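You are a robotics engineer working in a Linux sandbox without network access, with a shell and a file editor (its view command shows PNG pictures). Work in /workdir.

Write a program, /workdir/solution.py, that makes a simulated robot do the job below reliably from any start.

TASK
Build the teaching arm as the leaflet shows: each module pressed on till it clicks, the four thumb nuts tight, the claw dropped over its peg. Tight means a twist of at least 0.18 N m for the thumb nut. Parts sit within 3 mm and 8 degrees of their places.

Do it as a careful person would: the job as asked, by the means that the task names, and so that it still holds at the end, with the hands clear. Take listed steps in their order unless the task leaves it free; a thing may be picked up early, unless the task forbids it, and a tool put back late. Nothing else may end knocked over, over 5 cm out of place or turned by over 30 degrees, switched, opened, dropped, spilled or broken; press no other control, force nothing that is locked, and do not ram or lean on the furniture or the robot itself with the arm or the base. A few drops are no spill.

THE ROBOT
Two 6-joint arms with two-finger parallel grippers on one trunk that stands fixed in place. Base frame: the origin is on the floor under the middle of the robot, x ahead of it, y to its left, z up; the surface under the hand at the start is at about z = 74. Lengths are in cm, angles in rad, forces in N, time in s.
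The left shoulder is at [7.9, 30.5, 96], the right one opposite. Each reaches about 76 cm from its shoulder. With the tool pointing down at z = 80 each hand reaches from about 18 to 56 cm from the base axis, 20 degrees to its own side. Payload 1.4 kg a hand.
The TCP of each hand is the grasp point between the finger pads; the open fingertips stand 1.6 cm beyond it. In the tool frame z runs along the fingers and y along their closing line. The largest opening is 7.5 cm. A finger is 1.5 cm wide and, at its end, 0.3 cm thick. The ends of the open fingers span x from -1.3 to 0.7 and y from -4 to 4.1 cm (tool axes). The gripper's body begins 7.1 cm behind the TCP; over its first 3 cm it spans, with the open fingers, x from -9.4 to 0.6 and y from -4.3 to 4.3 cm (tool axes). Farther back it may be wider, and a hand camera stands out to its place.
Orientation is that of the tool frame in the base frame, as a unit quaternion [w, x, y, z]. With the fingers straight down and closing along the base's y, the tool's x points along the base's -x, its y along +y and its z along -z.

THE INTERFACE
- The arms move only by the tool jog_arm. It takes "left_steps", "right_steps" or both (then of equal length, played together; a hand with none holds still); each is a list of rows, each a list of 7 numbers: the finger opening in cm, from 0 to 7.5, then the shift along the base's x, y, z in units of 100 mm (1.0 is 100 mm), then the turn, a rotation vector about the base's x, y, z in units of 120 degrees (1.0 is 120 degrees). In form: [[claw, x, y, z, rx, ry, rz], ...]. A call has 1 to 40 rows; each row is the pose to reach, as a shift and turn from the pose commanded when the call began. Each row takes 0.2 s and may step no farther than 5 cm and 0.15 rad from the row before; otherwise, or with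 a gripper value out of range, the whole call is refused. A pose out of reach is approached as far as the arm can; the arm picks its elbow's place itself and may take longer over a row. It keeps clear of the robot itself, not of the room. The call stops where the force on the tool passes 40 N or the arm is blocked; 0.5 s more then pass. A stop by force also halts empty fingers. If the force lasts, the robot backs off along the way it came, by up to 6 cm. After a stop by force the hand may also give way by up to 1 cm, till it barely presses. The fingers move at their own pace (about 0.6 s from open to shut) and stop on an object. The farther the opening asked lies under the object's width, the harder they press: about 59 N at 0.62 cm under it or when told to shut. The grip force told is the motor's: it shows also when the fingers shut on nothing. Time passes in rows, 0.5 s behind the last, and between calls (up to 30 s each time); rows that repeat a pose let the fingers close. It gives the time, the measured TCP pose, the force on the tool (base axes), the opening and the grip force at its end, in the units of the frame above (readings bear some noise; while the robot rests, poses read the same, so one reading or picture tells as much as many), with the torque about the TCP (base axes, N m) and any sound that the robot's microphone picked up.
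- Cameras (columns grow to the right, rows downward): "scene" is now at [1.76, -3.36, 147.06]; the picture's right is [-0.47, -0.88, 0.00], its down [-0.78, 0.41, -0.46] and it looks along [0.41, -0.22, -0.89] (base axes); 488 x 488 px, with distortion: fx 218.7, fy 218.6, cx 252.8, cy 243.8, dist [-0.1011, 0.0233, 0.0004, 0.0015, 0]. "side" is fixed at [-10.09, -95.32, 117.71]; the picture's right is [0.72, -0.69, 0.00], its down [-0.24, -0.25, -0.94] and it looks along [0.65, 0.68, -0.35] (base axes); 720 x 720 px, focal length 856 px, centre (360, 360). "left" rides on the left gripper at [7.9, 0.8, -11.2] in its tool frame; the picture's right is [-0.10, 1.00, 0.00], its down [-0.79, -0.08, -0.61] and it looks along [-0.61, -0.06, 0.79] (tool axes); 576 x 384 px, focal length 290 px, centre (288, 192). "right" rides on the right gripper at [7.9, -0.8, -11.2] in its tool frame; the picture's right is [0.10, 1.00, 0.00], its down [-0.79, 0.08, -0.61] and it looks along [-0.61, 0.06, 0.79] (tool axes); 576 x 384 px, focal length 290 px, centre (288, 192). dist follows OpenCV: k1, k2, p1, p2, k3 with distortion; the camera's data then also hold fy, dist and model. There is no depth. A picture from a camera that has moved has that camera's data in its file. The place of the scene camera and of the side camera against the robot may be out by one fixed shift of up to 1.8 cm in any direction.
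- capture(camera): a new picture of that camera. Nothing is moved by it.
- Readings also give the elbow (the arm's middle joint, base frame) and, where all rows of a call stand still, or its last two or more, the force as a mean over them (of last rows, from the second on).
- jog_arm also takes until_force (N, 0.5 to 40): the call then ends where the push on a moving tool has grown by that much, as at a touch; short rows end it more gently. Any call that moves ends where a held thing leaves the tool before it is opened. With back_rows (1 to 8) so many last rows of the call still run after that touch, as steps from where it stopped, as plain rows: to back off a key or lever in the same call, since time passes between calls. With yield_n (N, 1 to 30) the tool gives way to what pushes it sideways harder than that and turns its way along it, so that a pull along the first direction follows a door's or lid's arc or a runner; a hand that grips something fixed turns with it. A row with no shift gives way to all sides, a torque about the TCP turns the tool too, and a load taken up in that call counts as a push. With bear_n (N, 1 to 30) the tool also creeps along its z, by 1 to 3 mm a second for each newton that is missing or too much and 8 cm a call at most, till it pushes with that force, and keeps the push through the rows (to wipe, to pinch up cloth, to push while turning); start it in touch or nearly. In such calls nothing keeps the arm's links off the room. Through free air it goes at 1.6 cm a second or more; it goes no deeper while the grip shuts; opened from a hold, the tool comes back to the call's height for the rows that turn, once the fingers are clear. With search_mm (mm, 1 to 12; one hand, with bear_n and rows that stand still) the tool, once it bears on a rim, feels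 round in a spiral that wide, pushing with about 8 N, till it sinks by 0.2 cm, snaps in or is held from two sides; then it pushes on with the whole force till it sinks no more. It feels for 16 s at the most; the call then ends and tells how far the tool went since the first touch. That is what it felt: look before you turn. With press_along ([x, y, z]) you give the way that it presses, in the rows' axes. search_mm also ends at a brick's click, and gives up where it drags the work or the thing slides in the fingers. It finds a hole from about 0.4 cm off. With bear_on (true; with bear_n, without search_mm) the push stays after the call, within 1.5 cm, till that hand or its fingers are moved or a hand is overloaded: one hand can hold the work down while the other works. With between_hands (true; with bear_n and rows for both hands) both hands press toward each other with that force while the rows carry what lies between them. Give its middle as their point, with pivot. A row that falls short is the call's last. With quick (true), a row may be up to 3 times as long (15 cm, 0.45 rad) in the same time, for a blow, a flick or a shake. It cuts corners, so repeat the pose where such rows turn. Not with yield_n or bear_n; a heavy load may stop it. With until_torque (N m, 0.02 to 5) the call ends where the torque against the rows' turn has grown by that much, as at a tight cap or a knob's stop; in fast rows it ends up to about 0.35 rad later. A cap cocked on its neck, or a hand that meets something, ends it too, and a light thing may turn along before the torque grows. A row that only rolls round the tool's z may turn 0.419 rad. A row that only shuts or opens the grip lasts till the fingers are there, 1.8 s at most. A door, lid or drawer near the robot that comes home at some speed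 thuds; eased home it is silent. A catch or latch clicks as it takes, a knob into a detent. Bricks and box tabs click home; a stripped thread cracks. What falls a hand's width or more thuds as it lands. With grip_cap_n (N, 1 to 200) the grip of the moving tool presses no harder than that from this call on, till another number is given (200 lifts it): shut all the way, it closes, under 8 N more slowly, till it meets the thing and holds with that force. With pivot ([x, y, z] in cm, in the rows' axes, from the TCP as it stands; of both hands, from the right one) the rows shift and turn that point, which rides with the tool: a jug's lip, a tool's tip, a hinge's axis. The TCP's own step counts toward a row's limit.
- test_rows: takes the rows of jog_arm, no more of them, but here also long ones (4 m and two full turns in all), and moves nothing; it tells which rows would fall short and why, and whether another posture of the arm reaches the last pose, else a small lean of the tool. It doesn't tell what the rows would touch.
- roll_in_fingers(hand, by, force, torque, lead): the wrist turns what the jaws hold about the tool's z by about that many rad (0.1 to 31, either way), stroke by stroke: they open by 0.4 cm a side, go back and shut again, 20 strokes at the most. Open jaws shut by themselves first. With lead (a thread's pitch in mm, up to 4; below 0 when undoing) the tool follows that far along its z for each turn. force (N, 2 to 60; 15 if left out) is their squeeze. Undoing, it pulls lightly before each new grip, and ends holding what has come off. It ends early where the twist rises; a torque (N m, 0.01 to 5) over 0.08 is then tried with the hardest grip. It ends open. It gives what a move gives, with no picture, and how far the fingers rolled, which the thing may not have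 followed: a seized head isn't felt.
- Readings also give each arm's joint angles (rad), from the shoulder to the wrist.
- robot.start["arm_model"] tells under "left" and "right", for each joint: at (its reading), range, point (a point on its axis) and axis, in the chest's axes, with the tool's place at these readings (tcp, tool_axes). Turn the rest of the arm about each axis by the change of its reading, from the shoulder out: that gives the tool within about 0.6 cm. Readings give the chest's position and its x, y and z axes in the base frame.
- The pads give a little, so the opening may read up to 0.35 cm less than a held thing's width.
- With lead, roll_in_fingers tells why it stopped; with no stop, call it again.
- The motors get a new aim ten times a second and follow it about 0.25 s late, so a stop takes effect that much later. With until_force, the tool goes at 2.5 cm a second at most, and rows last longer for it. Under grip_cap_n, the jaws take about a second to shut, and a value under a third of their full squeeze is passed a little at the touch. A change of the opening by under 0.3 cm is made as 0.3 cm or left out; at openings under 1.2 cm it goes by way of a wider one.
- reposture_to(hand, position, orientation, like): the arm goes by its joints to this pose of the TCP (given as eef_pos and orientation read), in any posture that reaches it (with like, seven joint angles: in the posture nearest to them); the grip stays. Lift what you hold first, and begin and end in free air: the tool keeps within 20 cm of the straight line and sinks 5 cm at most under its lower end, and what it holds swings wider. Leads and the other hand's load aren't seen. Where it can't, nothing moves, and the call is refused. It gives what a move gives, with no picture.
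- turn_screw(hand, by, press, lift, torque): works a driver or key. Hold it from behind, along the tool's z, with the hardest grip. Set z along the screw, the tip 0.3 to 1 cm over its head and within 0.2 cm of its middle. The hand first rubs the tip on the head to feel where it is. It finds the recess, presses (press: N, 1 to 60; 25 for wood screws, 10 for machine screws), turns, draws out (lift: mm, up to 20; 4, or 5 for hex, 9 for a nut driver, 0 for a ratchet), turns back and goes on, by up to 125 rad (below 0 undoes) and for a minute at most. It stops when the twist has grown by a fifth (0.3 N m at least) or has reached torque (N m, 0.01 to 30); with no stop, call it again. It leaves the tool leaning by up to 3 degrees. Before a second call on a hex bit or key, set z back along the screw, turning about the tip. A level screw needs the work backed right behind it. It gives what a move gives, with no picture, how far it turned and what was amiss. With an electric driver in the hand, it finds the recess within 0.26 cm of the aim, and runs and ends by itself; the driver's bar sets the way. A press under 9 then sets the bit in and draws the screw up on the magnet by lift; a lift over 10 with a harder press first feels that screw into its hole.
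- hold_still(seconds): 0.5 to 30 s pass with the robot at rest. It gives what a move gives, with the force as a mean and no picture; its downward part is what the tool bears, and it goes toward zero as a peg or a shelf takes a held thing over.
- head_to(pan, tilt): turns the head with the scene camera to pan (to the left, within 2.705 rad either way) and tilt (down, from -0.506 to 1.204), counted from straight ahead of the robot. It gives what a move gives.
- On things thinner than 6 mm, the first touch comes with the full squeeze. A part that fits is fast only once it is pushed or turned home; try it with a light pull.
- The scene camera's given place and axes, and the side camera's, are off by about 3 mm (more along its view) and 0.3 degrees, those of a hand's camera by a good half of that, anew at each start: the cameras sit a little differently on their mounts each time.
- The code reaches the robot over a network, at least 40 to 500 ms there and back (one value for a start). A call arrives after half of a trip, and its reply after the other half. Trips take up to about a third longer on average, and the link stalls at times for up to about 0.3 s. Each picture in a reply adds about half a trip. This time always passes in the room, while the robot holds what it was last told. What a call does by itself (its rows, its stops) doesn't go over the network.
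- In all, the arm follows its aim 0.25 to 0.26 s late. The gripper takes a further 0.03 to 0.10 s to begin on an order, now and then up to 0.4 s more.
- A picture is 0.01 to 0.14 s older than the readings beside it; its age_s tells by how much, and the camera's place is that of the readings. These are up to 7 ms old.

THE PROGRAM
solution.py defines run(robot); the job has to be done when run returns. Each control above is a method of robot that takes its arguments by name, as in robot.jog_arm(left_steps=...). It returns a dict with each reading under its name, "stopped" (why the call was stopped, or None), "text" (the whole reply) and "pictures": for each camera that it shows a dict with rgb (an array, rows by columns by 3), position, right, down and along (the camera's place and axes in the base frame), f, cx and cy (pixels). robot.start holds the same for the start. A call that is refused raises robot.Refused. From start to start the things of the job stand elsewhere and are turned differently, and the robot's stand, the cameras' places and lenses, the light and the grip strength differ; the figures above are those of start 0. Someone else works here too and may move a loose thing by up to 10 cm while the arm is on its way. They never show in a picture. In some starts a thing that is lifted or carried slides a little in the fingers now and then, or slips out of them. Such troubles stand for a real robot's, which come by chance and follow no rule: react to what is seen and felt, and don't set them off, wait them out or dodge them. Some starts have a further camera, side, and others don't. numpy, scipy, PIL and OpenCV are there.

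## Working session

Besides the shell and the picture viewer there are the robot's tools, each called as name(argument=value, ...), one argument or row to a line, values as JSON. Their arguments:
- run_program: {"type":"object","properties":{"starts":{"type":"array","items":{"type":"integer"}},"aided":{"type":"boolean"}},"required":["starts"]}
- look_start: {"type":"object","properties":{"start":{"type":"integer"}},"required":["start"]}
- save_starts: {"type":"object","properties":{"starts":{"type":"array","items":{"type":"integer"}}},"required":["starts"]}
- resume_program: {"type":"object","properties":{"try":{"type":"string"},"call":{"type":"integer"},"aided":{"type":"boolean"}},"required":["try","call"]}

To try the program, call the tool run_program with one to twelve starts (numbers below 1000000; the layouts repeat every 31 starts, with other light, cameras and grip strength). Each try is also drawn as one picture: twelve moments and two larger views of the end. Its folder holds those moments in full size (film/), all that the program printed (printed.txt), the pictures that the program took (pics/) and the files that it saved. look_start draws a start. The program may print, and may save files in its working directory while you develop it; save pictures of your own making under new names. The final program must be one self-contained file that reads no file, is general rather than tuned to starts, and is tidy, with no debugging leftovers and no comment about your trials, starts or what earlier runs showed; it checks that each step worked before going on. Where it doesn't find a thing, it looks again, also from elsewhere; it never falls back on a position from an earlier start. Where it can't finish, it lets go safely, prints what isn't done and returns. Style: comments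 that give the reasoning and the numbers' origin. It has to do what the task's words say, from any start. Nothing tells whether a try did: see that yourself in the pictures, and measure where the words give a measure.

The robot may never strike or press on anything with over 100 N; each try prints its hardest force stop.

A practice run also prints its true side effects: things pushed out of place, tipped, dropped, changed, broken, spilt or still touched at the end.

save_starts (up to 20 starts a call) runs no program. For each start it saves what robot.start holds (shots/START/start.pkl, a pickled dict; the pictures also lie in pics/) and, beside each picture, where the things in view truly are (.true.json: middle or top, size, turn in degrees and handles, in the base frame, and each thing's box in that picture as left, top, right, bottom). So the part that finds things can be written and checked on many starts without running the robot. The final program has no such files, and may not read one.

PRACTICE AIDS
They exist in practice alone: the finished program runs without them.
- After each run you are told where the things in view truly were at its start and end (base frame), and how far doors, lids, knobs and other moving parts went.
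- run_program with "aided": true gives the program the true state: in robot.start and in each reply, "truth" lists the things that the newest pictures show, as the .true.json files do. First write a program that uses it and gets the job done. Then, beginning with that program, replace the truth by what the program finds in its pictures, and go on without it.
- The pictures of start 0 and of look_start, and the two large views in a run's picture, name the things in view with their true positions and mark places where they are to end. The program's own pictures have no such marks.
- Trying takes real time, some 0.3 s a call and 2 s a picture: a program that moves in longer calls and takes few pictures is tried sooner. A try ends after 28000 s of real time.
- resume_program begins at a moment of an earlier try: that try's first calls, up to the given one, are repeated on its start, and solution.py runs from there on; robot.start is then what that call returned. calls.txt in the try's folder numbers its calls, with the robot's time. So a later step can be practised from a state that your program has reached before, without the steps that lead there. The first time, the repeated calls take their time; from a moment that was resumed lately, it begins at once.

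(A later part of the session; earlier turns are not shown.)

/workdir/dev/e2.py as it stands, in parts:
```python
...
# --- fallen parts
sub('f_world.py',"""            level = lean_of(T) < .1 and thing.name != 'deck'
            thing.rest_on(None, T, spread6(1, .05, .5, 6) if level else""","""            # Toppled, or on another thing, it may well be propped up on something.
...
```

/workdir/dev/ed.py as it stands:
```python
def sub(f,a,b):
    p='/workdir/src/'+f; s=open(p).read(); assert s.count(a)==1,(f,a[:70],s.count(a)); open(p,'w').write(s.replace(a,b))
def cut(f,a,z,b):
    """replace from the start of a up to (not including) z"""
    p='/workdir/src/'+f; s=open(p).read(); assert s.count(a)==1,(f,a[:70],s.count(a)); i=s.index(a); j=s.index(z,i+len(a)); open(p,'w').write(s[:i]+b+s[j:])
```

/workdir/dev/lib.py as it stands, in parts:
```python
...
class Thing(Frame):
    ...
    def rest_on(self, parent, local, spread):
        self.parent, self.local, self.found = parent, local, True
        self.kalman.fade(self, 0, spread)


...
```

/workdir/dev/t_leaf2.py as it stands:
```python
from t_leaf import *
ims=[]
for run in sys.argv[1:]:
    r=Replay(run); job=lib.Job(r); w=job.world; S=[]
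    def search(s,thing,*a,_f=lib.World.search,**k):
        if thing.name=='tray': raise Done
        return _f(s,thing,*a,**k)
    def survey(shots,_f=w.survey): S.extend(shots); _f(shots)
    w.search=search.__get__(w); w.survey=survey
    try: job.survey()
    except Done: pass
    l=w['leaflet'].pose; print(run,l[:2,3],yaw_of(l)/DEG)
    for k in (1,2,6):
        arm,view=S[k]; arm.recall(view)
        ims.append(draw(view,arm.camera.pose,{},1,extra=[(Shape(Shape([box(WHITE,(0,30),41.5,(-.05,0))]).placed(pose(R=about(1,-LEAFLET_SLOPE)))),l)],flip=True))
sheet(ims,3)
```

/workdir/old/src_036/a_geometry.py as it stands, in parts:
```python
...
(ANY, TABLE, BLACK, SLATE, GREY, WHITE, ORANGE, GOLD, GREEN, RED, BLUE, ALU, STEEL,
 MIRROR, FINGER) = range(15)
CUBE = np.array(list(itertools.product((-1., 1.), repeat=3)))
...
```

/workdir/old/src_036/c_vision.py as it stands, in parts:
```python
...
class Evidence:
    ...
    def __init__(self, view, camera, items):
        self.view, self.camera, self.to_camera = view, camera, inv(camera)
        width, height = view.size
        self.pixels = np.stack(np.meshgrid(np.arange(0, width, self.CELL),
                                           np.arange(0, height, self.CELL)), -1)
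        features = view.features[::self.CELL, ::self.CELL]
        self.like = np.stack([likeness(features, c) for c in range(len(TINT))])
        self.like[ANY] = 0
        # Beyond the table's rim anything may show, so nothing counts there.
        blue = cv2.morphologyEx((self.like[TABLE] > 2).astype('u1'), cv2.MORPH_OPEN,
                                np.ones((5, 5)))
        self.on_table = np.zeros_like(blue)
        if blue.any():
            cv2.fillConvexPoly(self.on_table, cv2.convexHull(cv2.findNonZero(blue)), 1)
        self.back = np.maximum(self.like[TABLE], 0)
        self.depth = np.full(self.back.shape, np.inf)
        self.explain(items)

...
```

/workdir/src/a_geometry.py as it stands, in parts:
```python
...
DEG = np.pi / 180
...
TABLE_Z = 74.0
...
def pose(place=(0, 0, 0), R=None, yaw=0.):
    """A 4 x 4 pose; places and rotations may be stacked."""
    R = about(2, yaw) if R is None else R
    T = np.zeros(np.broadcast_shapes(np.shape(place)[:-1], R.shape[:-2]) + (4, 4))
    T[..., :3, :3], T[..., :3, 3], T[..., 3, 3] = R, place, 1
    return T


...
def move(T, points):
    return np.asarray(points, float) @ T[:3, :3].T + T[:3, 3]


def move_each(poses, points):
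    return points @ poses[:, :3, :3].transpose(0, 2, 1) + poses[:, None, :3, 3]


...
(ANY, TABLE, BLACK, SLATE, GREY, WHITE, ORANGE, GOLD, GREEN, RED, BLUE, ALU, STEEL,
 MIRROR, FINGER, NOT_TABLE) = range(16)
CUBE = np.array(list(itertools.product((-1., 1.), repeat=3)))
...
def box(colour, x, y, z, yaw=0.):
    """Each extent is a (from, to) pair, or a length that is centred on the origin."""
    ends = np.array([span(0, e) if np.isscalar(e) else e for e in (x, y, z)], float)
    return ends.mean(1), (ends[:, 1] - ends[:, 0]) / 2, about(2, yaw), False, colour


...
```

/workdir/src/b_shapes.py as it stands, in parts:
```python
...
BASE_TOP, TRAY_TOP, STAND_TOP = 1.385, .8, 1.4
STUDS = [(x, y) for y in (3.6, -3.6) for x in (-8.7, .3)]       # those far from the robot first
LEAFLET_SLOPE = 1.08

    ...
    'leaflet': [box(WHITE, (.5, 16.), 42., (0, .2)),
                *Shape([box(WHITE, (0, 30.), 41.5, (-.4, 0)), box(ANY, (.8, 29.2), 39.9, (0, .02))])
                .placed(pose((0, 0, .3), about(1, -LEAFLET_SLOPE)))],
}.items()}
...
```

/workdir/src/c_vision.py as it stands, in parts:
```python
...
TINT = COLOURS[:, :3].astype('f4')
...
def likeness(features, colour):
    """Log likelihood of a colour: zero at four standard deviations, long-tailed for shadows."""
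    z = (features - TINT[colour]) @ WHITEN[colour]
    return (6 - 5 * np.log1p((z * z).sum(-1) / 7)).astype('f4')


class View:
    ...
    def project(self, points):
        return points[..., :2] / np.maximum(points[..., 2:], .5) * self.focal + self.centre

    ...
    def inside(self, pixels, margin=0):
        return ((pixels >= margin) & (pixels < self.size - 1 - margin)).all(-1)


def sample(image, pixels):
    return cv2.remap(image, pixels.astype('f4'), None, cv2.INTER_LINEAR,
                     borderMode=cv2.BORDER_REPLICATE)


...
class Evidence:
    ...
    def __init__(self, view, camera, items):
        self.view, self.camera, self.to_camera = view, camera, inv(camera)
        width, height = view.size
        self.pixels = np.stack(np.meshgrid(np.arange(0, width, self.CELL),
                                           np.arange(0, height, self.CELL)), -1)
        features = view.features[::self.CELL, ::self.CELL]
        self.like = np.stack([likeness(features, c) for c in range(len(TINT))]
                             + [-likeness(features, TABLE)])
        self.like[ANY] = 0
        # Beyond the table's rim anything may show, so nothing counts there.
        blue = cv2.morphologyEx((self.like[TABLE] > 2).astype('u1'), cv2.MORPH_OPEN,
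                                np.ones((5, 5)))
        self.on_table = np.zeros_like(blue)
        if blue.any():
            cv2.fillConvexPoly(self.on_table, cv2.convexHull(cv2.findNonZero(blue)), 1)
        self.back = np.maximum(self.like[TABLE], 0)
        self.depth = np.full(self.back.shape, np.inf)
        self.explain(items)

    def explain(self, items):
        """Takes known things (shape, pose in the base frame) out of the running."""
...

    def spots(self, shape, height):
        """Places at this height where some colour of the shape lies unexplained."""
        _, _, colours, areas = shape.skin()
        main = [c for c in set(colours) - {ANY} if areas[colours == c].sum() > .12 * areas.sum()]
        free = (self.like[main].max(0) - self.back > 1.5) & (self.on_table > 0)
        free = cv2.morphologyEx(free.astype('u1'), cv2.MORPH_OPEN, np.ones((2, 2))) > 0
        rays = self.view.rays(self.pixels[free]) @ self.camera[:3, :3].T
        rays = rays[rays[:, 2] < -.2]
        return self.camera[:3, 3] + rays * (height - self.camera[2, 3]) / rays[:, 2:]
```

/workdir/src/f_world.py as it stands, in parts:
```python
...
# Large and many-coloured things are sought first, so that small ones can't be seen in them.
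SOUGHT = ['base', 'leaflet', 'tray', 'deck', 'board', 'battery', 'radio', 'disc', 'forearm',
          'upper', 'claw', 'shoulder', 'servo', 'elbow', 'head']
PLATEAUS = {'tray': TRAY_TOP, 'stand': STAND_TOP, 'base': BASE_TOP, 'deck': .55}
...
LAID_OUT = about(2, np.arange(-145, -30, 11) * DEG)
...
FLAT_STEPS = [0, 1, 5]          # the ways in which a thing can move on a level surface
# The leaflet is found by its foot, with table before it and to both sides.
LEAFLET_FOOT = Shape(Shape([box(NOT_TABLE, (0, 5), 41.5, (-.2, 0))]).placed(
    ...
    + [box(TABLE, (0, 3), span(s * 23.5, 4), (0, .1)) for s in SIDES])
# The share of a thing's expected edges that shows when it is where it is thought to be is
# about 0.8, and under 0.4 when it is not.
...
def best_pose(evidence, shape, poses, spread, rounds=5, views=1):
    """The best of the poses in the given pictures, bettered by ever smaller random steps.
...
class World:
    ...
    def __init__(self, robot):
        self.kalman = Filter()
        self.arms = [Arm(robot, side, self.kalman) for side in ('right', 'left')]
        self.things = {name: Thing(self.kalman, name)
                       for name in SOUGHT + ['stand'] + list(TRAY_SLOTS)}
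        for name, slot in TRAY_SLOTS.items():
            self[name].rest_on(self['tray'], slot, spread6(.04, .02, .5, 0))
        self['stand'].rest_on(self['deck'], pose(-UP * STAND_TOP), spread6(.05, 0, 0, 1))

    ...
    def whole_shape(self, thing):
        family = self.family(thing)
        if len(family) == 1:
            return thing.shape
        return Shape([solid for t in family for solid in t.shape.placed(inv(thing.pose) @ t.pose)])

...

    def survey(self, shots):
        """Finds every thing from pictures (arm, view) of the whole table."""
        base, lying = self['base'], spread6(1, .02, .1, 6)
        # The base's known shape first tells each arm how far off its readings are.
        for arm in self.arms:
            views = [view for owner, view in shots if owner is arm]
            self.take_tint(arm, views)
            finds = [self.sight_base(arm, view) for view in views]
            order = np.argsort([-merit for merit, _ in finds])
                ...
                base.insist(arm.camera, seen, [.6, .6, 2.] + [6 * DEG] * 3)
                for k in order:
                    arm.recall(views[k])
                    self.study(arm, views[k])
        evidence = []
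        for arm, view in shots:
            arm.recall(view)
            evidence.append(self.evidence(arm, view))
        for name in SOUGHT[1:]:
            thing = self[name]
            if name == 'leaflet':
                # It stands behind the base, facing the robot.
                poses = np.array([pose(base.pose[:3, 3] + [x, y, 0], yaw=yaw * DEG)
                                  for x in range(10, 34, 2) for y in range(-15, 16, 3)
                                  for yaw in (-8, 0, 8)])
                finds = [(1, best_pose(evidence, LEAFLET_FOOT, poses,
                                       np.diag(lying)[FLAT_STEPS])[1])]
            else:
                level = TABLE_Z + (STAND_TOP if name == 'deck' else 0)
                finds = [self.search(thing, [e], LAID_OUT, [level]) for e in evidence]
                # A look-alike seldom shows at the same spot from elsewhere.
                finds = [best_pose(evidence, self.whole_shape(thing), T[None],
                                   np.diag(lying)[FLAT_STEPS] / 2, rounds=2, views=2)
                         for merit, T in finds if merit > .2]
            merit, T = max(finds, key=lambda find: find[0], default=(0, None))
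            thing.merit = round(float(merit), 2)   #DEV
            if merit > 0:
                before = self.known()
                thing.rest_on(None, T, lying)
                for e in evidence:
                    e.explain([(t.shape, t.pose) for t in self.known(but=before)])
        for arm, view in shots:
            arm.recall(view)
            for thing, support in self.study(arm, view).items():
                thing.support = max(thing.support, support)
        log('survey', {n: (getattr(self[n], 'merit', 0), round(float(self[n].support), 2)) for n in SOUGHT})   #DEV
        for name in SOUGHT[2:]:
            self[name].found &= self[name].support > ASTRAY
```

View /workdir/v/a.png

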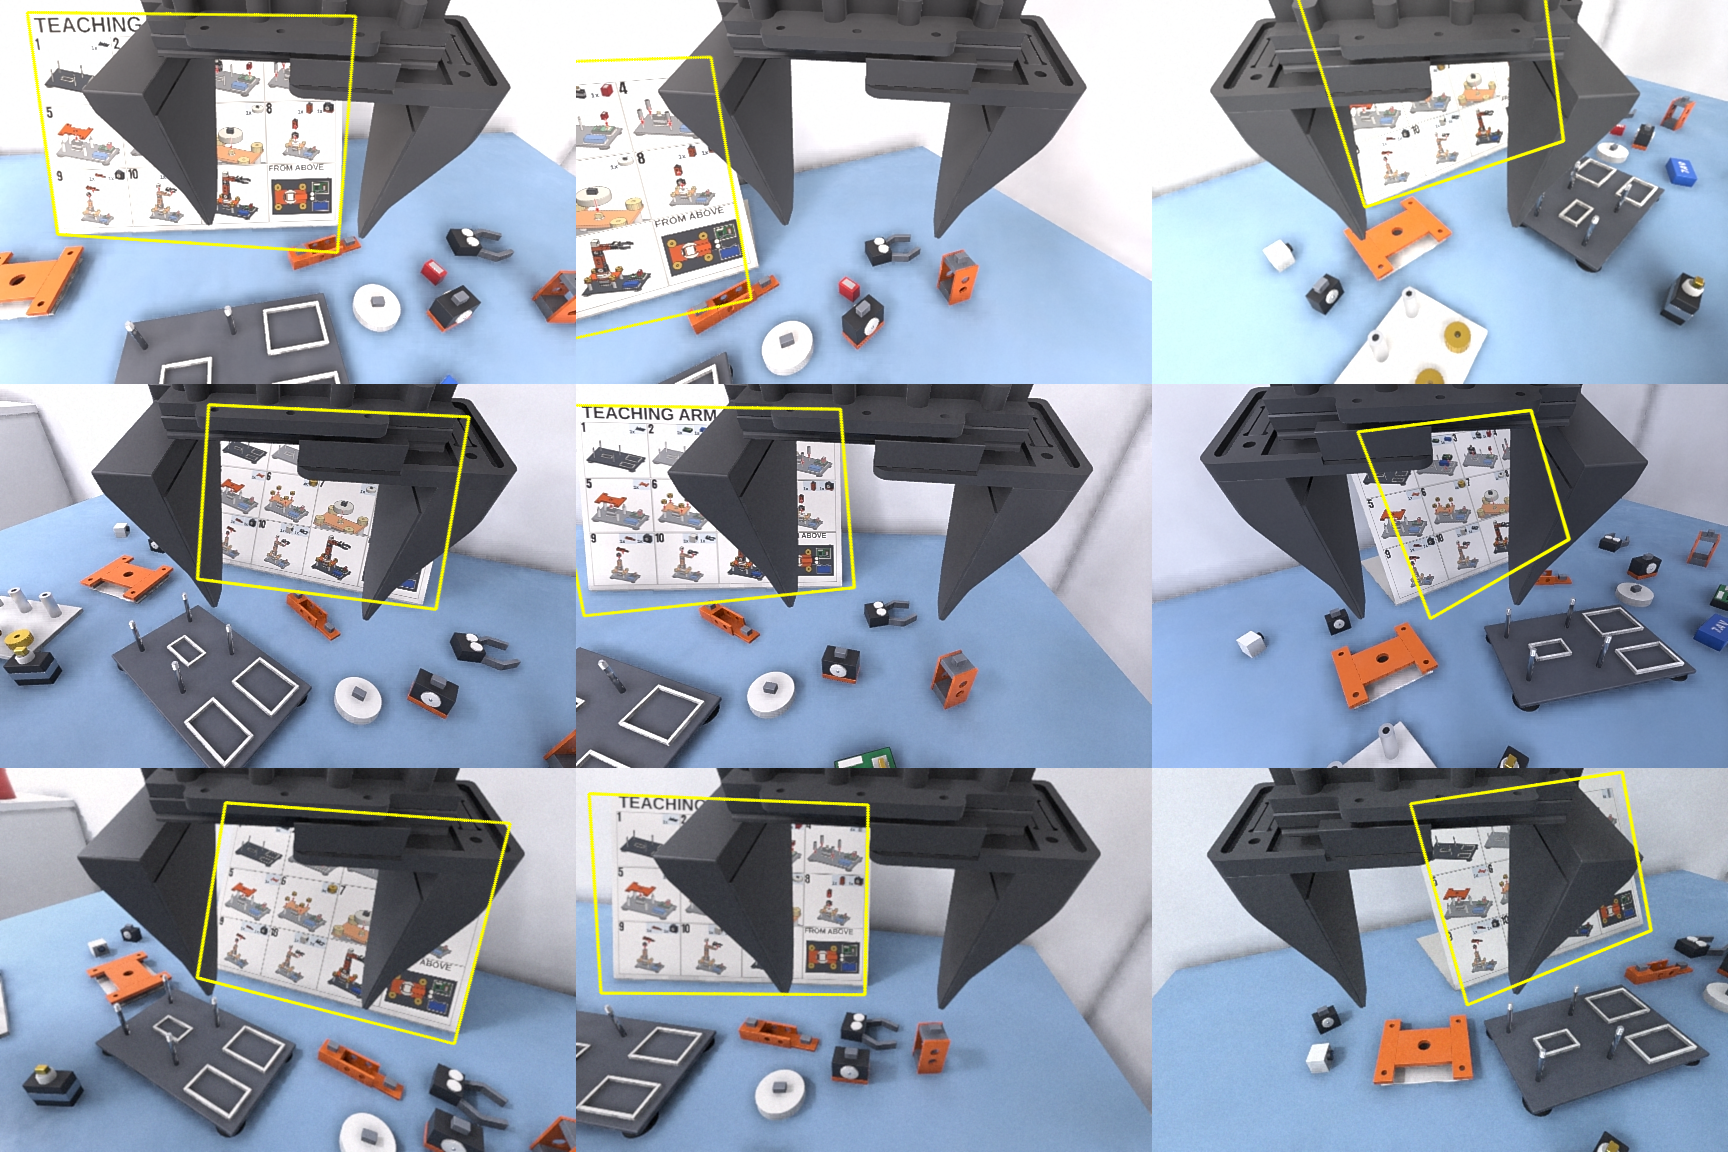

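```bash
cd /workdir/dev; grep -n "def move_each" -A4 ../src/a_geometry.py; grep -n "^def pose" -A14 ../src/a_geometry.py; python - <<'E'
from ed import *
sub('a_geometry.py',''' MIRROR, FINGER, NOT_TABLE) = range(16)''',''' MIRROR, FINGER) = range(15)''')
sub('c_vision.py','''        self.like = np.stack([likeness(features, c) for c in range(len(TINT))]
                             + [-likeness(features, TABLE)])
''','''        self.like = np.stack([likeness(features, c) for c in range(len(TINT))])
''')
sub('c_vision.py','''        blue = cv2.morphologyEx((self.like[TABLE] > 2).astype('u1'), cv2.MORPH_OPEN,
                                np.ones((5, 5)))
        self.on_table = np.zeros_like(blue)
        if blue.any():
            cv2.fillConvexPoly(self.on_table, cv2.convexHull(cv2.findNonZero(blue)), 1)
''','''        self.blue = cv2.morphologyEx((self.like[TABLE] > 2).astype('u1'), cv2.MORPH_OPEN,
                                     np.ones((5, 5)))
        self.on_table = np.zeros_like(self.blue)
        if self.blue.any():
            cv2.fillConvexPoly(self.on_table, cv2.convexHull(cv2.findNonZero(self.blue)), 1)
''')
sub('c_vision.py','''    def spots(self, shape, height):''','''    def shows_table(self, places):
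        pixels = self.view.project(move(self.to_camera, places))
        return sample(self.blue, pixels / self.CELL) * self.view.inside(pixels)

    def spots(self, shape, height):''')
cut('f_world.py','# The leaflet is found by its foot','# The share of a thing','')
sub('f_world.py','''    def survey(self, shots):''','''    def place_leaflet(self, evidence):
        """It stands behind the base, facing the robot: table shows round its foot, but not in it."""
        origin = self['base'].pose[:3, 3] + [0, -50, 0]
        places = origin + np.moveaxis(np.mgrid[0:55:.5, 0:100:.5, 0:1][..., 0], 0, -1)
        bare = np.max([e.shows_table(places) for e in evidence], 0)
        rim = np.mgrid[-2.75:8:.5, -23.5:24, 0:1].reshape(3, -1).T
        inward = np.minimum(rim[:, 0], LEAFLET_WIDTH / 2 - abs(rim[:, 1]))
        rim, inward = rim[inward < 3], inward[inward < 3]
        x, y, z, yaw = np.mgrid[8:35, 32:69, 0:1, -14:15:2].reshape(4, -1)
        poses = pose(np.c_[x, y, z], yaw=yaw * DEG)
        rows, columns, _ = (2 * move_each(poses, rim)).round().astype(int).T
        T = poses[(np.sign(inward) @ bare[rows, columns]).argmin()]
        self['leaflet'].rest_on(None, pose(origin) @ T, np.zeros(6))
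        for e in evidence:
            e.explain([(self['leaflet'].shape, self['leaflet'].pose)])

    def survey(self, shots):''')
cut('f_world.py','''        for name in SOUGHT[1:]:
            thing = self[name]
            if name == 'leaflet':''','''            merit, T = max(finds''','''        self.place_leaflet(evidence)
        for name in SOUGHT[1:]:
            thing = self[name]
            level = TABLE_Z + (STAND_TOP if name == 'deck' else 0)
            finds = [self.search(thing, [e], LAID_OUT, [level]) for e in evidence]
            # A look-alike seldom shows at the same spot from elsewhere.
            finds = [best_pose(evidence, self.whole_shape(thing), T[None],
                               np.diag(lying)[FLAT_STEPS] / 2, rounds=2, views=2)
                     for merit, T in finds if merit > .2]
''')
sub('f_world.py',"for name in SOUGHT[2:]:","for name in SOUGHT[1:]:")
sub('f_world.py',"SOUGHT = ['base', 'leaflet', 'tray', 'deck', 'board', 'battery', 'radio', 'disc', 'forearm',\n          'upper', 'claw',","SOUGHT = ['base', 'tray', 'deck', 'board', 'battery', 'radio', 'disc', 'forearm', 'upper',\n          'claw',")
sub('f_world.py',"SOUGHT + ['stand'] + list","SOUGHT + ['leaflet', 'stand'] + list")
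sub('b_shapes.py',"LEAFLET_SLOPE = 1.08","LEAFLET_WIDTH, LEAFLET_SLOPE = 41.5, 1.08")
sub('b_shapes.py',"""box(WHITE, (0, 30.), 41.5, (-.4, 0)), box(ANY, (.8, 29.2), 39.9, (0, .02))])
                .placed""","""box(WHITE, (0, 30.), LEAFLET_WIDTH, (-.4, 0)),
                        box(ANY, (.8, 29.2), 39.9, (0, .02))])
                .placed""")
E
cat ed.py; sed -n '/def survey/,$p' ../src/f_world.py | tail -32;  python mk.py; python t_leaf2.py 036_start259 036_start257 036_start261
```

```text
60:def move_each(poses, points):
61-    return points @ poses[:, :3, :3].transpose(0, 2, 1) + poses[:, None, :3, 3]
62-
63-
64-def nudged(T, step):
44:def pose(place=(0, 0, 0), R=None, yaw=0.):
45-    """A 4 x 4 pose; places and rotations may be stacked."""
46-    R = about(2, yaw) if R is None else R
47-    T = np.zeros(np.broadcast_shapes(np.shape(place)[:-1], R.shape[:-2]) + (4, 4))
48-    T[..., :3, :3], T[..., :3, 3], T[..., 3, 3] = R, place, 1
49-    return T
50-
51-
52-def inv(T):
53-    return np.linalg.inv(T)
54-
55-
56-def move(T, points):
57-    return np.asarray(points, float) @ T[:3, :3].T + T[:3, 3]
58-
def sub(f,a,b):
    p='/workdir/src/'+f; s=open(p).read(); assert s.count(a)==1,(f,a[:70],s.count(a)); open(p,'w').write(s.replace(a,b))
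def cut(f,a,z,b):
    """replace from the start of a up to (not including) z"""
    p='/workdir/src/'+f; s=open(p).read(); assert s.count(a)==1,(f,a[:70],s.count(a)); i=s.index(a); j=s.index(z,i+len(a)); open(p,'w').write(s[:i]+b+s[j:])
                    base.rest_on(None, T, spread6(10, .02, .1, 60))
                base.insist(arm.camera, seen, [.6, .6, 2.] + [6 * DEG] * 3)
                for k in order:
                    arm.recall(views[k])
                    self.study(arm, views[k])
        evidence = []
        for arm, view in shots:
            arm.recall(view)
            evidence.append(self.evidence(arm, view))
        self.place_leaflet(evidence)
        for name in SOUGHT[1:]:
            thing = self[name]
            level = TABLE_Z + (STAND_TOP if name == 'deck' else 0)
            finds = [self.search(thing, [e], LAID_OUT, [level]) for e in evidence]
            # A look-alike seldom shows at the same spot from elsewhere.
            finds = [best_pose(evidence, self.whole_shape(thing), T[None],
                               np.diag(lying)[FLAT_STEPS] / 2, rounds=2, views=2)
                     for merit, T in finds if merit > .2]
            merit, T = max(finds, key=lambda find: find[0], default=(0, None))
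            thing.merit = round(float(merit), 2)   #DEV
            if merit > 0:
                before = self.known()
                thing.rest_on(None, T, lying)
                for e in evidence:
                    e.explain([(t.shape, t.pose) for t in self.known(but=before)])
        for arm, view in shots:
            arm.recall(view)
            for thing, support in self.study(arm, view).items():
                thing.support = max(thing.support, support)
        log('survey', {n: (getattr(self[n], 'merit', 0), round(float(self[n].support), 2)) for n in SOUGHT})   #DEV
        for name in SOUGHT[1:]:
            self[name].found &= self[name].support > ASTRAY
036_start259 [ 68.78 -20.4 ] 2.0
036_start257 [ 74.81 -12.15] 2.0
036_start261 [69.43 -3.77] 8.0
```

View /workdir/v/a.png

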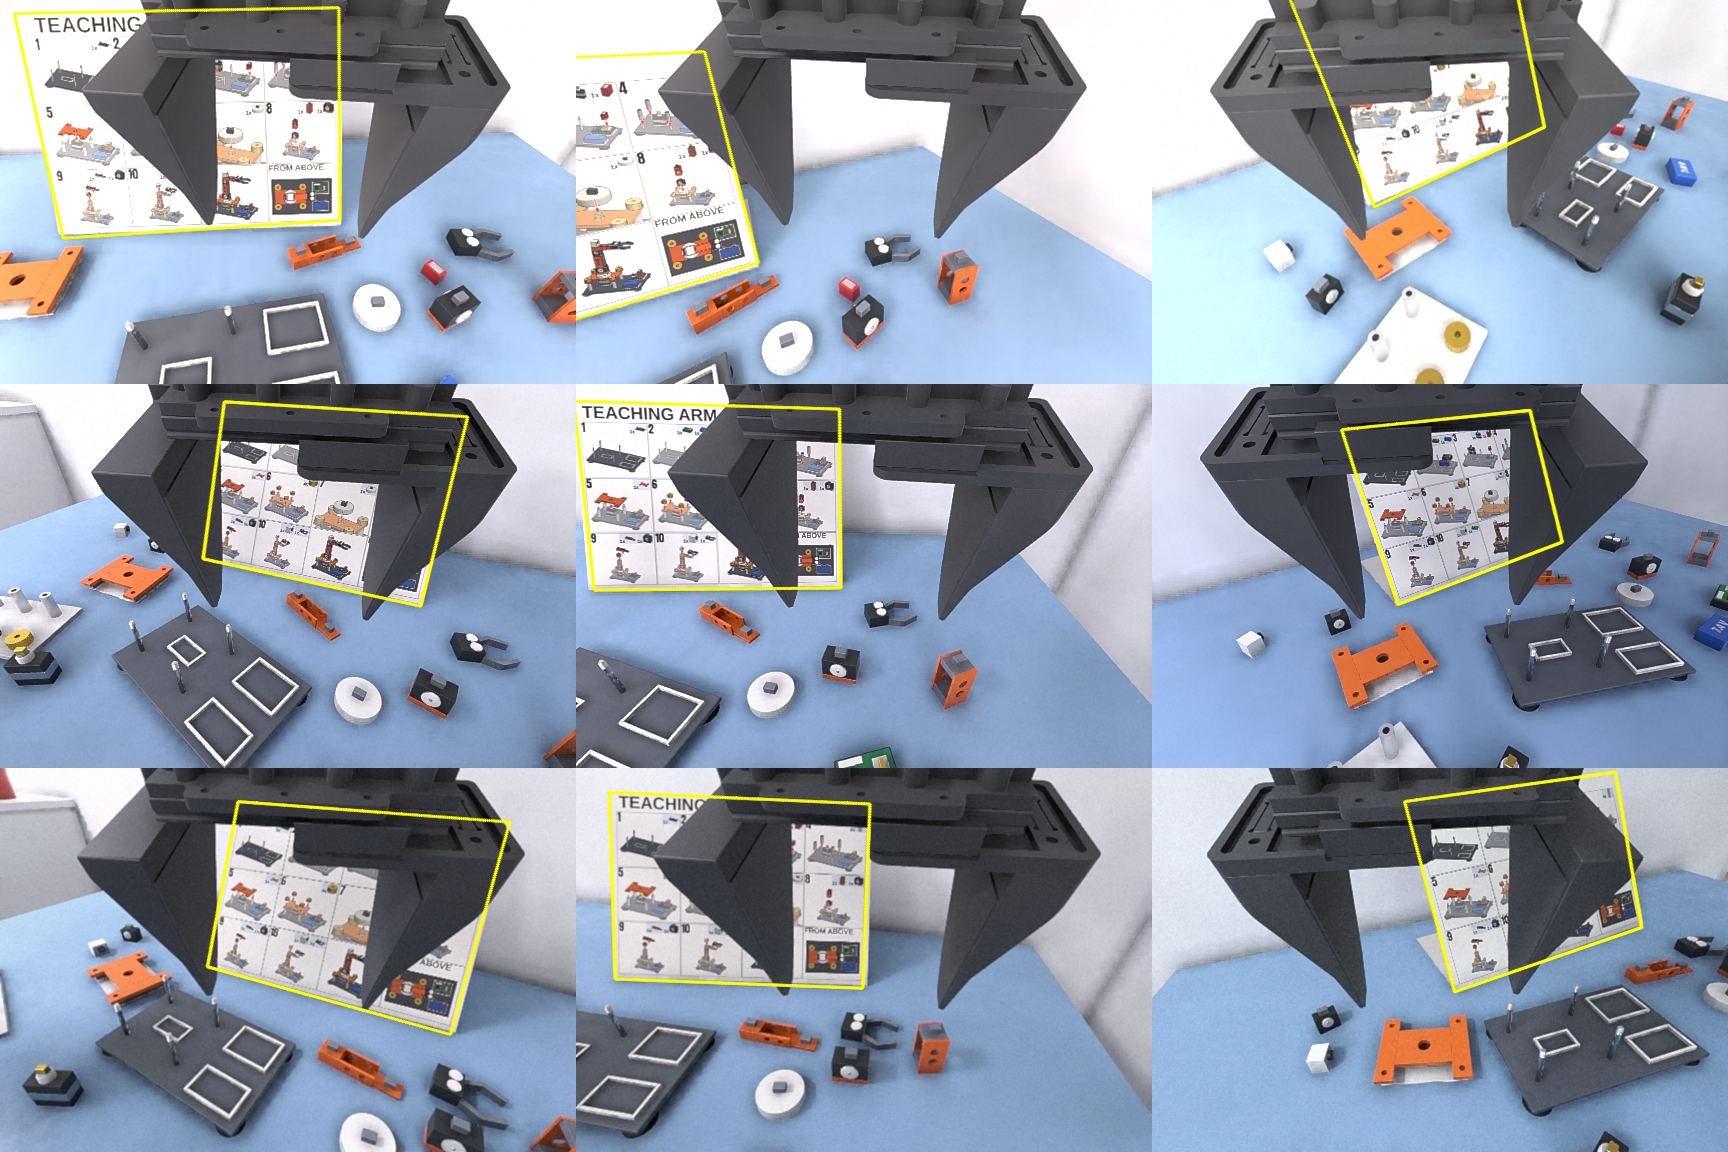

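```bash
cd /workdir/src; wc -l *.py; cat f_world.py
```

```text
   292 a_geometry.py
    78 b_shapes.py
   218 c_vision.py
   196 d_belief.py
   291 e_arm.py
   340 f_world.py
   435 g_plan.py
   736 h_job.py
  2586 total


# ---------------------------------------------------------------- finding and following things

TRAY_SLOTS = {f'{kind} {n + 1}': pose((7.5 - 5 * n, y, TRAY_TOP))
              for kind, y in (('spacer', 2.8), ('nut', -2.8)) for n in range(4)}
# Large and many-coloured things are sought first, so that small ones can't be seen in them.
SOUGHT = ['base', 'tray', 'deck', 'board', 'battery', 'radio', 'disc', 'forearm', 'upper',
          'claw', 'shoulder', 'servo', 'elbow', 'head']
PLATEAUS = {'tray': TRAY_TOP, 'stand': STAND_TOP, 'base': BASE_TOP, 'deck': .55}
# The kit is laid out with its x to the robot's right, give or take 45 degrees.
LAID_OUT = about(2, np.arange(-145, -30, 11) * DEG)
ALL_ROUND = about(2, np.arange(0, 360, 12) * DEG)
SHOVED = about(2, np.arange(-48, 49, 8) * DEG)
HALF_TURN = pose(yaw=np.pi)
FLAT_STEPS = [0, 1, 5]          # the ways in which a thing can move on a level surface
# The share of a thing's expected edges that shows when it is where it is thought to be is
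# about 0.8, and under 0.4 when it is not.
SURE, LIKELY, ASTRAY = .6, .5, .45


def best_pose(evidence, shape, poses, spread, rounds=5, views=1):
    """The best of the poses in the given pictures, bettered by ever smaller random steps.

    spread gives the steps' axes and sizes, a row for each. Returns a merit (1: the whole shape
    shows in its own colours, in that many views at least) and the pose.
    """
    def score(poses, thinning=1):
        return sum(np.array(e.score(shape, poses, thinning)) for e in evidence)

    if len(poses) > 100:
        rough = np.concatenate([score(poses[i:i + 500], 5)[0] for i in range(0, len(poses), 500)])
        poses = poses[np.argsort(-rough)[:100]]
    chance, middle = np.random.default_rng(0), pose(shape.middle)
    for size in .65 ** np.arange(rounds + 1):
        scores = score(poses)
        best, (gain, shown, whole) = poses[scores[0].argmax()], scores[:, scores[0].argmax()]
        steps = size * chance.normal(size=(40, len(spread))) @ spread
        steps[0] = 0
        poses = np.array([nudged(best @ middle, step) for step in steps]) @ inv(middle)
    return gain / 3 / max(shown, .8 * views * whole / len(evidence)), best


class World:
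    """The arms and the things on the table, kept up to date from hand-camera pictures."""

    def __init__(self, robot):
        self.kalman = Filter()
        self.arms = [Arm(robot, side, self.kalman) for side in ('right', 'left')]
        self.things = {name: Thing(self.kalman, name)
                       for name in SOUGHT + ['leaflet', 'stand'] + list(TRAY_SLOTS)}
        for name, slot in TRAY_SLOTS.items():
            self[name].rest_on(self['tray'], slot, spread6(.04, .02, .5, 0))
        self['stand'].rest_on(self['deck'], pose(-UP * STAND_TOP), spread6(.05, 0, 0, 1))

    def __getitem__(self, name):
        return self.things[name]

    def known(self, but=()):
        return [t for t in self.things.values() if t.known and t not in but]

    def family(self, thing):
        """The thing and all that stands on it."""
        return [t for t in self.things.values()
                if t is thing or t.found and thing in t.chain() and t.name != 'stand']

    def ground(self, places):
        """The height of the level surface under each place."""
        level = np.full(len(places), TABLE_Z)
        for thing in self.known():
            if thing.name in PLATEAUS:
                inside = (abs(move(inv(thing.pose), places)[:, :2]) < thing.shape.high[:2]).all(1)
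                level[inside] = np.maximum(level[inside], thing.pose[2, 3] + PLATEAUS[thing.name])
        return level

    # ---- following

    def study(self, arm, view):
        """Updates all from a picture; returns how well it bears out each thing that it shows."""
        things = [t for t in self.known() if t.name not in ('leaflet', 'stand')]
        supports = {}
        while True:
            others = self.known(but=things)
            step, drop, edges = fit_edges(self.kalman, view, arm.camera, things, lambda: [
                (t.shape, t.pose) for t in others] + arm.hand_items())
            clear = {t: e.support() for t, e in edges.items() if e.trust.sum() > 8}
            supports.update(clear)
            astray = [t for t in clear if clear[t] < ASTRAY]
            if not astray:
                self.kalman.settle(drop)
                self.edges = edges; snap(self, arm, view, supports)     #DEV
                return supports
            self.kalman.shift(-step)
            things = [t for t in things if t not in astray]

    def shown(self, thing, supports):
        return max(supports.get(t, 0) for t in self.family(thing))

    def confirm(self, arm, view, supports, thing):
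        """Makes sure that the picture shows the thing, and what it stands on, where they are."""
        for doubted in dict.fromkeys([thing.chain()[-1], thing]):
            if self.shown(doubted, supports) >= SURE:
                continue
            if self.relock(arm, view, doubted) or self.find(arm, view, doubted):
                supports = self.study(arm, view)
            elif self.shown(doubted, supports) < LIKELY:
                doubted.found = False
                raise Setback(f'the {doubted.name} is not where it was')
        for stray, support in supports.items():
            near = np.linalg.norm(stray.pose[:3, 3] - arm.tool.pose[:3, 3]) < 25
            if support < .25 and near and stray.parent is None and stray is not thing:
                if not self.relock(arm, view, stray):
                    self.find(arm, view, stray)

    def follow_held(self, arm, view):
        """As study, allowing that the thing in the hand has slid along the pads."""
        thing, before = arm.held, self.kalman.save()
        supports = self.study(arm, view)
        # With too few of its edges in sight, a wrong place would do as well as the right one.
        if thing not in supports:
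            return supports
        if supports[thing] < max(SURE, .88 * thing.support):
            steady = self.kalman.save()
            self.kalman.restore(before)
            slide = np.array([.4, .03, .4, DEG, 10 * DEG, DEG])
            self.kalman.loosen(thing, slide)
            slid = self.study(arm, view)
            if slid.get(thing, 0) < ASTRAY and self.relock(arm, view, thing, 2 * slide):
                slid = self.study(arm, view)
            if slid.get(thing, 0) > max(SURE - .05, supports[thing] + .04):
                log('   SLID', fmt(step_between(before[1][self.kalman.members.index(thing)]['local'], thing.local)), supports.get(thing), slid[thing])   #DEV
                supports = slid
            else:
                self.kalman.restore(steady)
        thing.support = supports[thing]
        return supports

    # ---- searching

    def evidence(self, arm, view, but=()):
        return Evidence(view, arm.camera.pose,
                        [(t.shape, t.pose) for t in self.known(but)] + arm.hand_items())

    def whole_shape(self, thing):
        family = self.family(thing)
        if len(family) == 1:
            return thing.shape
        return Shape([solid for t in family for solid in t.shape.placed(inv(thing.pose) @ t.pose)])

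    def may_lie_at(self, spots):
        """Whether spots are within an arm's 76 cm, and not at the leaflet with its white margin."""
        reach = np.min([np.linalg.norm((spots - arm.foot)[:, :2], axis=1) for arm in self.arms], 0)
        free = (reach < 77) & (spots[:, 0] > 20)
        if self['leaflet'].known:
            x, y, _ = move(inv(self['leaflet'].pose), spots).T
            free &= (x < 0) | (abs(y) > 23)
        return free

    def search(self, thing, evidence, turns, levels, near=None):
        """Where the thing shows best in the pictures, lying on one of the levels; and how well."""
        shape = self.whole_shape(thing)
        cell = .3 + .06 * shape.radius
        poses, spots_at = [], {}
        for R, level in itertools.product(turns, levels):
            height = round(level + np.ptp(shape.extent(R[2])) / 2, 2)
            if (level, height) not in spots_at:
                spots = np.vstack([e.spots(shape, height) for e in evidence])[:, :2]
                spots = cell * np.unique((spots / cell).round(), axis=0)
                spots = np.c_[spots, np.full(len(spots), height)]
                keep = self.may_lie_at(spots)
                if near is not None:
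                    keep &= np.linalg.norm((spots - near)[:, :2], axis=1) < 2.5
                if thing.name not in PLATEAUS:
                    keep &= abs(self.ground(spots) - level) < .1
                spots_at[level, height] = spots[keep]
            poses.append(pose(spots_at[level, height] - R @ shape.middle, R))
        poses = np.concatenate(poses)
        if not len(poses):
            return 0, None
        return best_pose(evidence, shape, poses, np.diag(spread6(.6 * cell, 0, 0, 6))[FLAT_STEPS])

    def relock(self, arm, view, thing, spread=None):
        """Catches a thing that is a little farther off than its edges can be followed."""
        spread = spread6(1, .3 if thing.parent else 0, 0, 8) if spread is None else spread
        saved, shape = self.kalman.save(), self.whole_shape(thing)
        axes = thing.parent.pose[:3, :3] if thing.parent else np.eye(3)
        steps = np.diag(np.hypot(spread, spread6(0, .3, 0, 0))) @ np.kron(np.eye(2), axes.T)
        poses = np.array([nudged(thing.pose, step)
                          for step in np.random.default_rng(0).normal(size=(400, 6)) @ steps])
        _, T = best_pose([self.evidence(arm, view, self.family(thing))], shape, poses, steps / 2)
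        seen = inv(arm.camera.pose) @ T
        self.kalman.loosen(thing, spread)
        if thing is not arm.held:
            self.kalman.loosen(arm, .1 * np.array(arm.ERROR_SPREAD))
        thing.found = True
        thing.insist(arm.camera, seen, [.2, .2, .6] + [4 * DEG] * 3)
        return self.accept(arm, view, thing, saved, SURE)

    def find(self, arm, view, thing, rests=(0,), least=SURE, close_ups=()):
        """Searches the picture for a thing that has been moved and lies in one of these ways.

        Given the evidence of close-ups, it searches these, and only around the thing's last place.
        """
        saved, last = self.kalman.save(), thing.pose
        thing.found = False
        shape, evidence = self.whole_shape(thing), close_ups or [self.evidence(arm, view)]
        near = move(last, shape.middle) if close_ups else None
        levels = [TABLE_Z] + [t.pose[2, 3] + PLATEAUS[t.name] for t in self.known()
                              if t.name in PLATEAUS and thing.name not in ('base', 'tray')]
        if thing.name == 'deck':
            levels = [TABLE_Z, TABLE_Z + STAND_TOP]
        # A part of the base may look like its other end, but a shove turns it only so far.
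        turns = SHOVED @ last[:3, :3] if thing.name == 'base' else ALL_ROUND
        finds = []
        for rest in rests:
            merit, T = self.search(thing, evidence, turns @ RESTS[rest], levels, near)
            if merit > .2:
                # Most parts look the same after half a turn: take the lesser turn then.
                pair = np.array([T, T @ pose(shape.middle) @ HALF_TURN @ pose(-shape.middle)])
                gains = sum(e.score(shape, pair)[0] for e in evidence)
                lesser = (pair[:, :3, :3] * last[:3, :3]).sum((1, 2)).argmax()
                # Where two ways to lie look alike, upright is the likelier.
                finds.append((gains[0] * (.96 if rest else 1),
                              pair[lesser if gains[1] > .93 * gains[0] else 0]))
        log('   find', thing.name, [(rest_of(T), round(float(g), 1)) for g, T in finds])   #DEV
        for _, T in sorted(finds, key=lambda find: -find[0])[:2]:
            # A nut's two faces look alike, so it is taken to have turned the lesser way too.
            if thing.kind == 'nut' and T[:3, 2] @ last[:3, 2] < 0:
                T = shape.overturned(T)
            # Toppled, or on another thing, it may well be propped up on something.
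            level = lean_of(T) < .1 and T[2, 3] < TABLE_Z + .1
            thing.rest_on(None, T, spread6(1, .05, .5, 6) if level else spread6(1, .4, 5, 6))
            if self.accept(arm, view, thing, saved, least):
                return True
        self.kalman.restore(saved)
        return False

    def accept(self, arm, view, thing, saved, least):
        """Keeps a guess at a thing's place if the picture's edges bear it out."""
        support = self.shown(thing, self.study(arm, view))
        log('   guess', thing.name, round(float(support), 2), thing.pose[:3, 3], rest_of(thing.pose), round(yaw_of(thing.pose) / DEG))   #DEV
        if support < least:
            self.kalman.restore(saved)
        return support >= least

    def read_peg(self, arm, view, disc):
        """Only its small peg shows how the round disc is turned, so that takes a near picture."""
        to_camera = inv(arm.camera.pose)
        poses, fits = disc.pose @ pose(yaw=np.arange(-90, 90, 4) * DEG), []
        for T in to_camera @ poses:
            edges = Edges(view, [(DISC_PEG, T), (DISC_BODY, T)], 0, to_camera @ pose(UP * TABLE_Z), 3)
            if edges.count:
                edges.system(T, .7)
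            fits.append(edges.support() if edges.count else 0)
        T = poses[np.argmax(np.roll(fits, -1) + 2 * np.array(fits) + np.roll(fits, 1))]
        if T[1, 0] > 0:
            T = T @ HALF_TURN
        log('   peg', round(yaw_of(disc.pose) / DEG), round(yaw_of(T) / DEG))   #DEV
        if abs(step_between(disc.pose, T)[5]) > 4.5 * DEG:
            disc.rest_on(None, T, spread6(.2, .05, .5, 5))
            self.study(arm, view)

    # ---- the first look round

    @staticmethod
    def take_tint(arm, views):
        """Takes the table's colour from the pictures' top rows, which show little else."""
        tint = np.median(np.vstack([view.features[:100:3, ::3] for view in views]), (0, 1))
        arm.table_tint = arm.table_tint + tint
        for view in views:
            view.features -= tint

    def sight_base(self, arm, view):
        arm.recall(view)
        base = self['base']
        return self.search(base, [self.evidence(arm, view, but=[base])], LAID_OUT, [TABLE_Z])

    def place_leaflet(self, evidence):
        """It stands behind the base, facing the robot: table shows round its foot, but not in it."""
        origin = self['base'].pose[:3, 3] + [0, -50, 0]
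        places = origin + np.moveaxis(np.mgrid[0:55:.5, 0:100:.5, 0:1][..., 0], 0, -1)
        bare = np.max([e.shows_table(places) for e in evidence], 0)
        rim = np.mgrid[-2.75:8:.5, -23.5:24, 0:1].reshape(3, -1).T
        inward = np.minimum(rim[:, 0], LEAFLET_WIDTH / 2 - abs(rim[:, 1]))
        rim, inward = rim[inward < 3], inward[inward < 3]
        x, y, z, yaw = np.mgrid[8:35, 32:69, 0:1, -14:15:2].reshape(4, -1)
        poses = pose(np.c_[x, y, z], yaw=yaw * DEG)
        rows, columns, _ = (2 * move_each(poses, rim)).round().astype(int).T
        T = poses[(np.sign(inward) @ bare[rows, columns]).argmin()]
        self['leaflet'].rest_on(None, pose(origin) @ T, np.zeros(6))
        for e in evidence:
            e.explain([(self['leaflet'].shape, self['leaflet'].pose)])

    def survey(self, shots):
        """Finds every thing from pictures (arm, view) of the whole table."""
        base, lying = self['base'], spread6(1, .02, .1, 6)
        # The base's known shape first tells each arm how far off its readings are.
        for arm in self.arms:
            views = [view for owner, view in shots if owner is arm]
            self.take_tint(arm, views)
            finds = [self.sight_base(arm, view) for view in views]
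            order = np.argsort([-merit for merit, _ in finds])
            merit, T = finds[order[0]]
            log('base merits', arm.side, np.array([m for m, _ in finds]))   #DEV
            if merit > .15:
                arm.recall(views[order[0]])
                seen = inv(arm.camera.pose) @ T
                if not base.known:
                    base.rest_on(None, T, spread6(10, .02, .1, 60))
                base.insist(arm.camera, seen, [.6, .6, 2.] + [6 * DEG] * 3)
                for k in order:
                    arm.recall(views[k])
                    self.study(arm, views[k])
        evidence = []
        for arm, view in shots:
            arm.recall(view)
            evidence.append(self.evidence(arm, view))
        self.place_leaflet(evidence)
        for name in SOUGHT[1:]:
            thing = self[name]
            level = TABLE_Z + (STAND_TOP if name == 'deck' else 0)
            finds = [self.search(thing, [e], LAID_OUT, [level]) for e in evidence]
            # A look-alike seldom shows at the same spot from elsewhere.
            finds = [best_pose(evidence, self.whole_shape(thing), T[None],
                               np.diag(lying)[FLAT_STEPS] / 2, rounds=2, views=2)
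                     for merit, T in finds if merit > .2]
            merit, T = max(finds, key=lambda find: find[0], default=(0, None))
            thing.merit = round(float(merit), 2)   #DEV
            if merit > 0:
                before = self.known()
                thing.rest_on(None, T, lying)
                for e in evidence:
                    e.explain([(t.shape, t.pose) for t in self.known(but=before)])
        for arm, view in shots:
            arm.recall(view)
            for thing, support in self.study(arm, view).items():
                thing.support = max(thing.support, support)
        log('survey', {n: (getattr(self[n], 'merit', 0), round(float(self[n].support), 2)) for n in SOUGHT})   #DEV
        for name in SOUGHT[1:]:
            self[name].found &= self[name].support > ASTRAY
```

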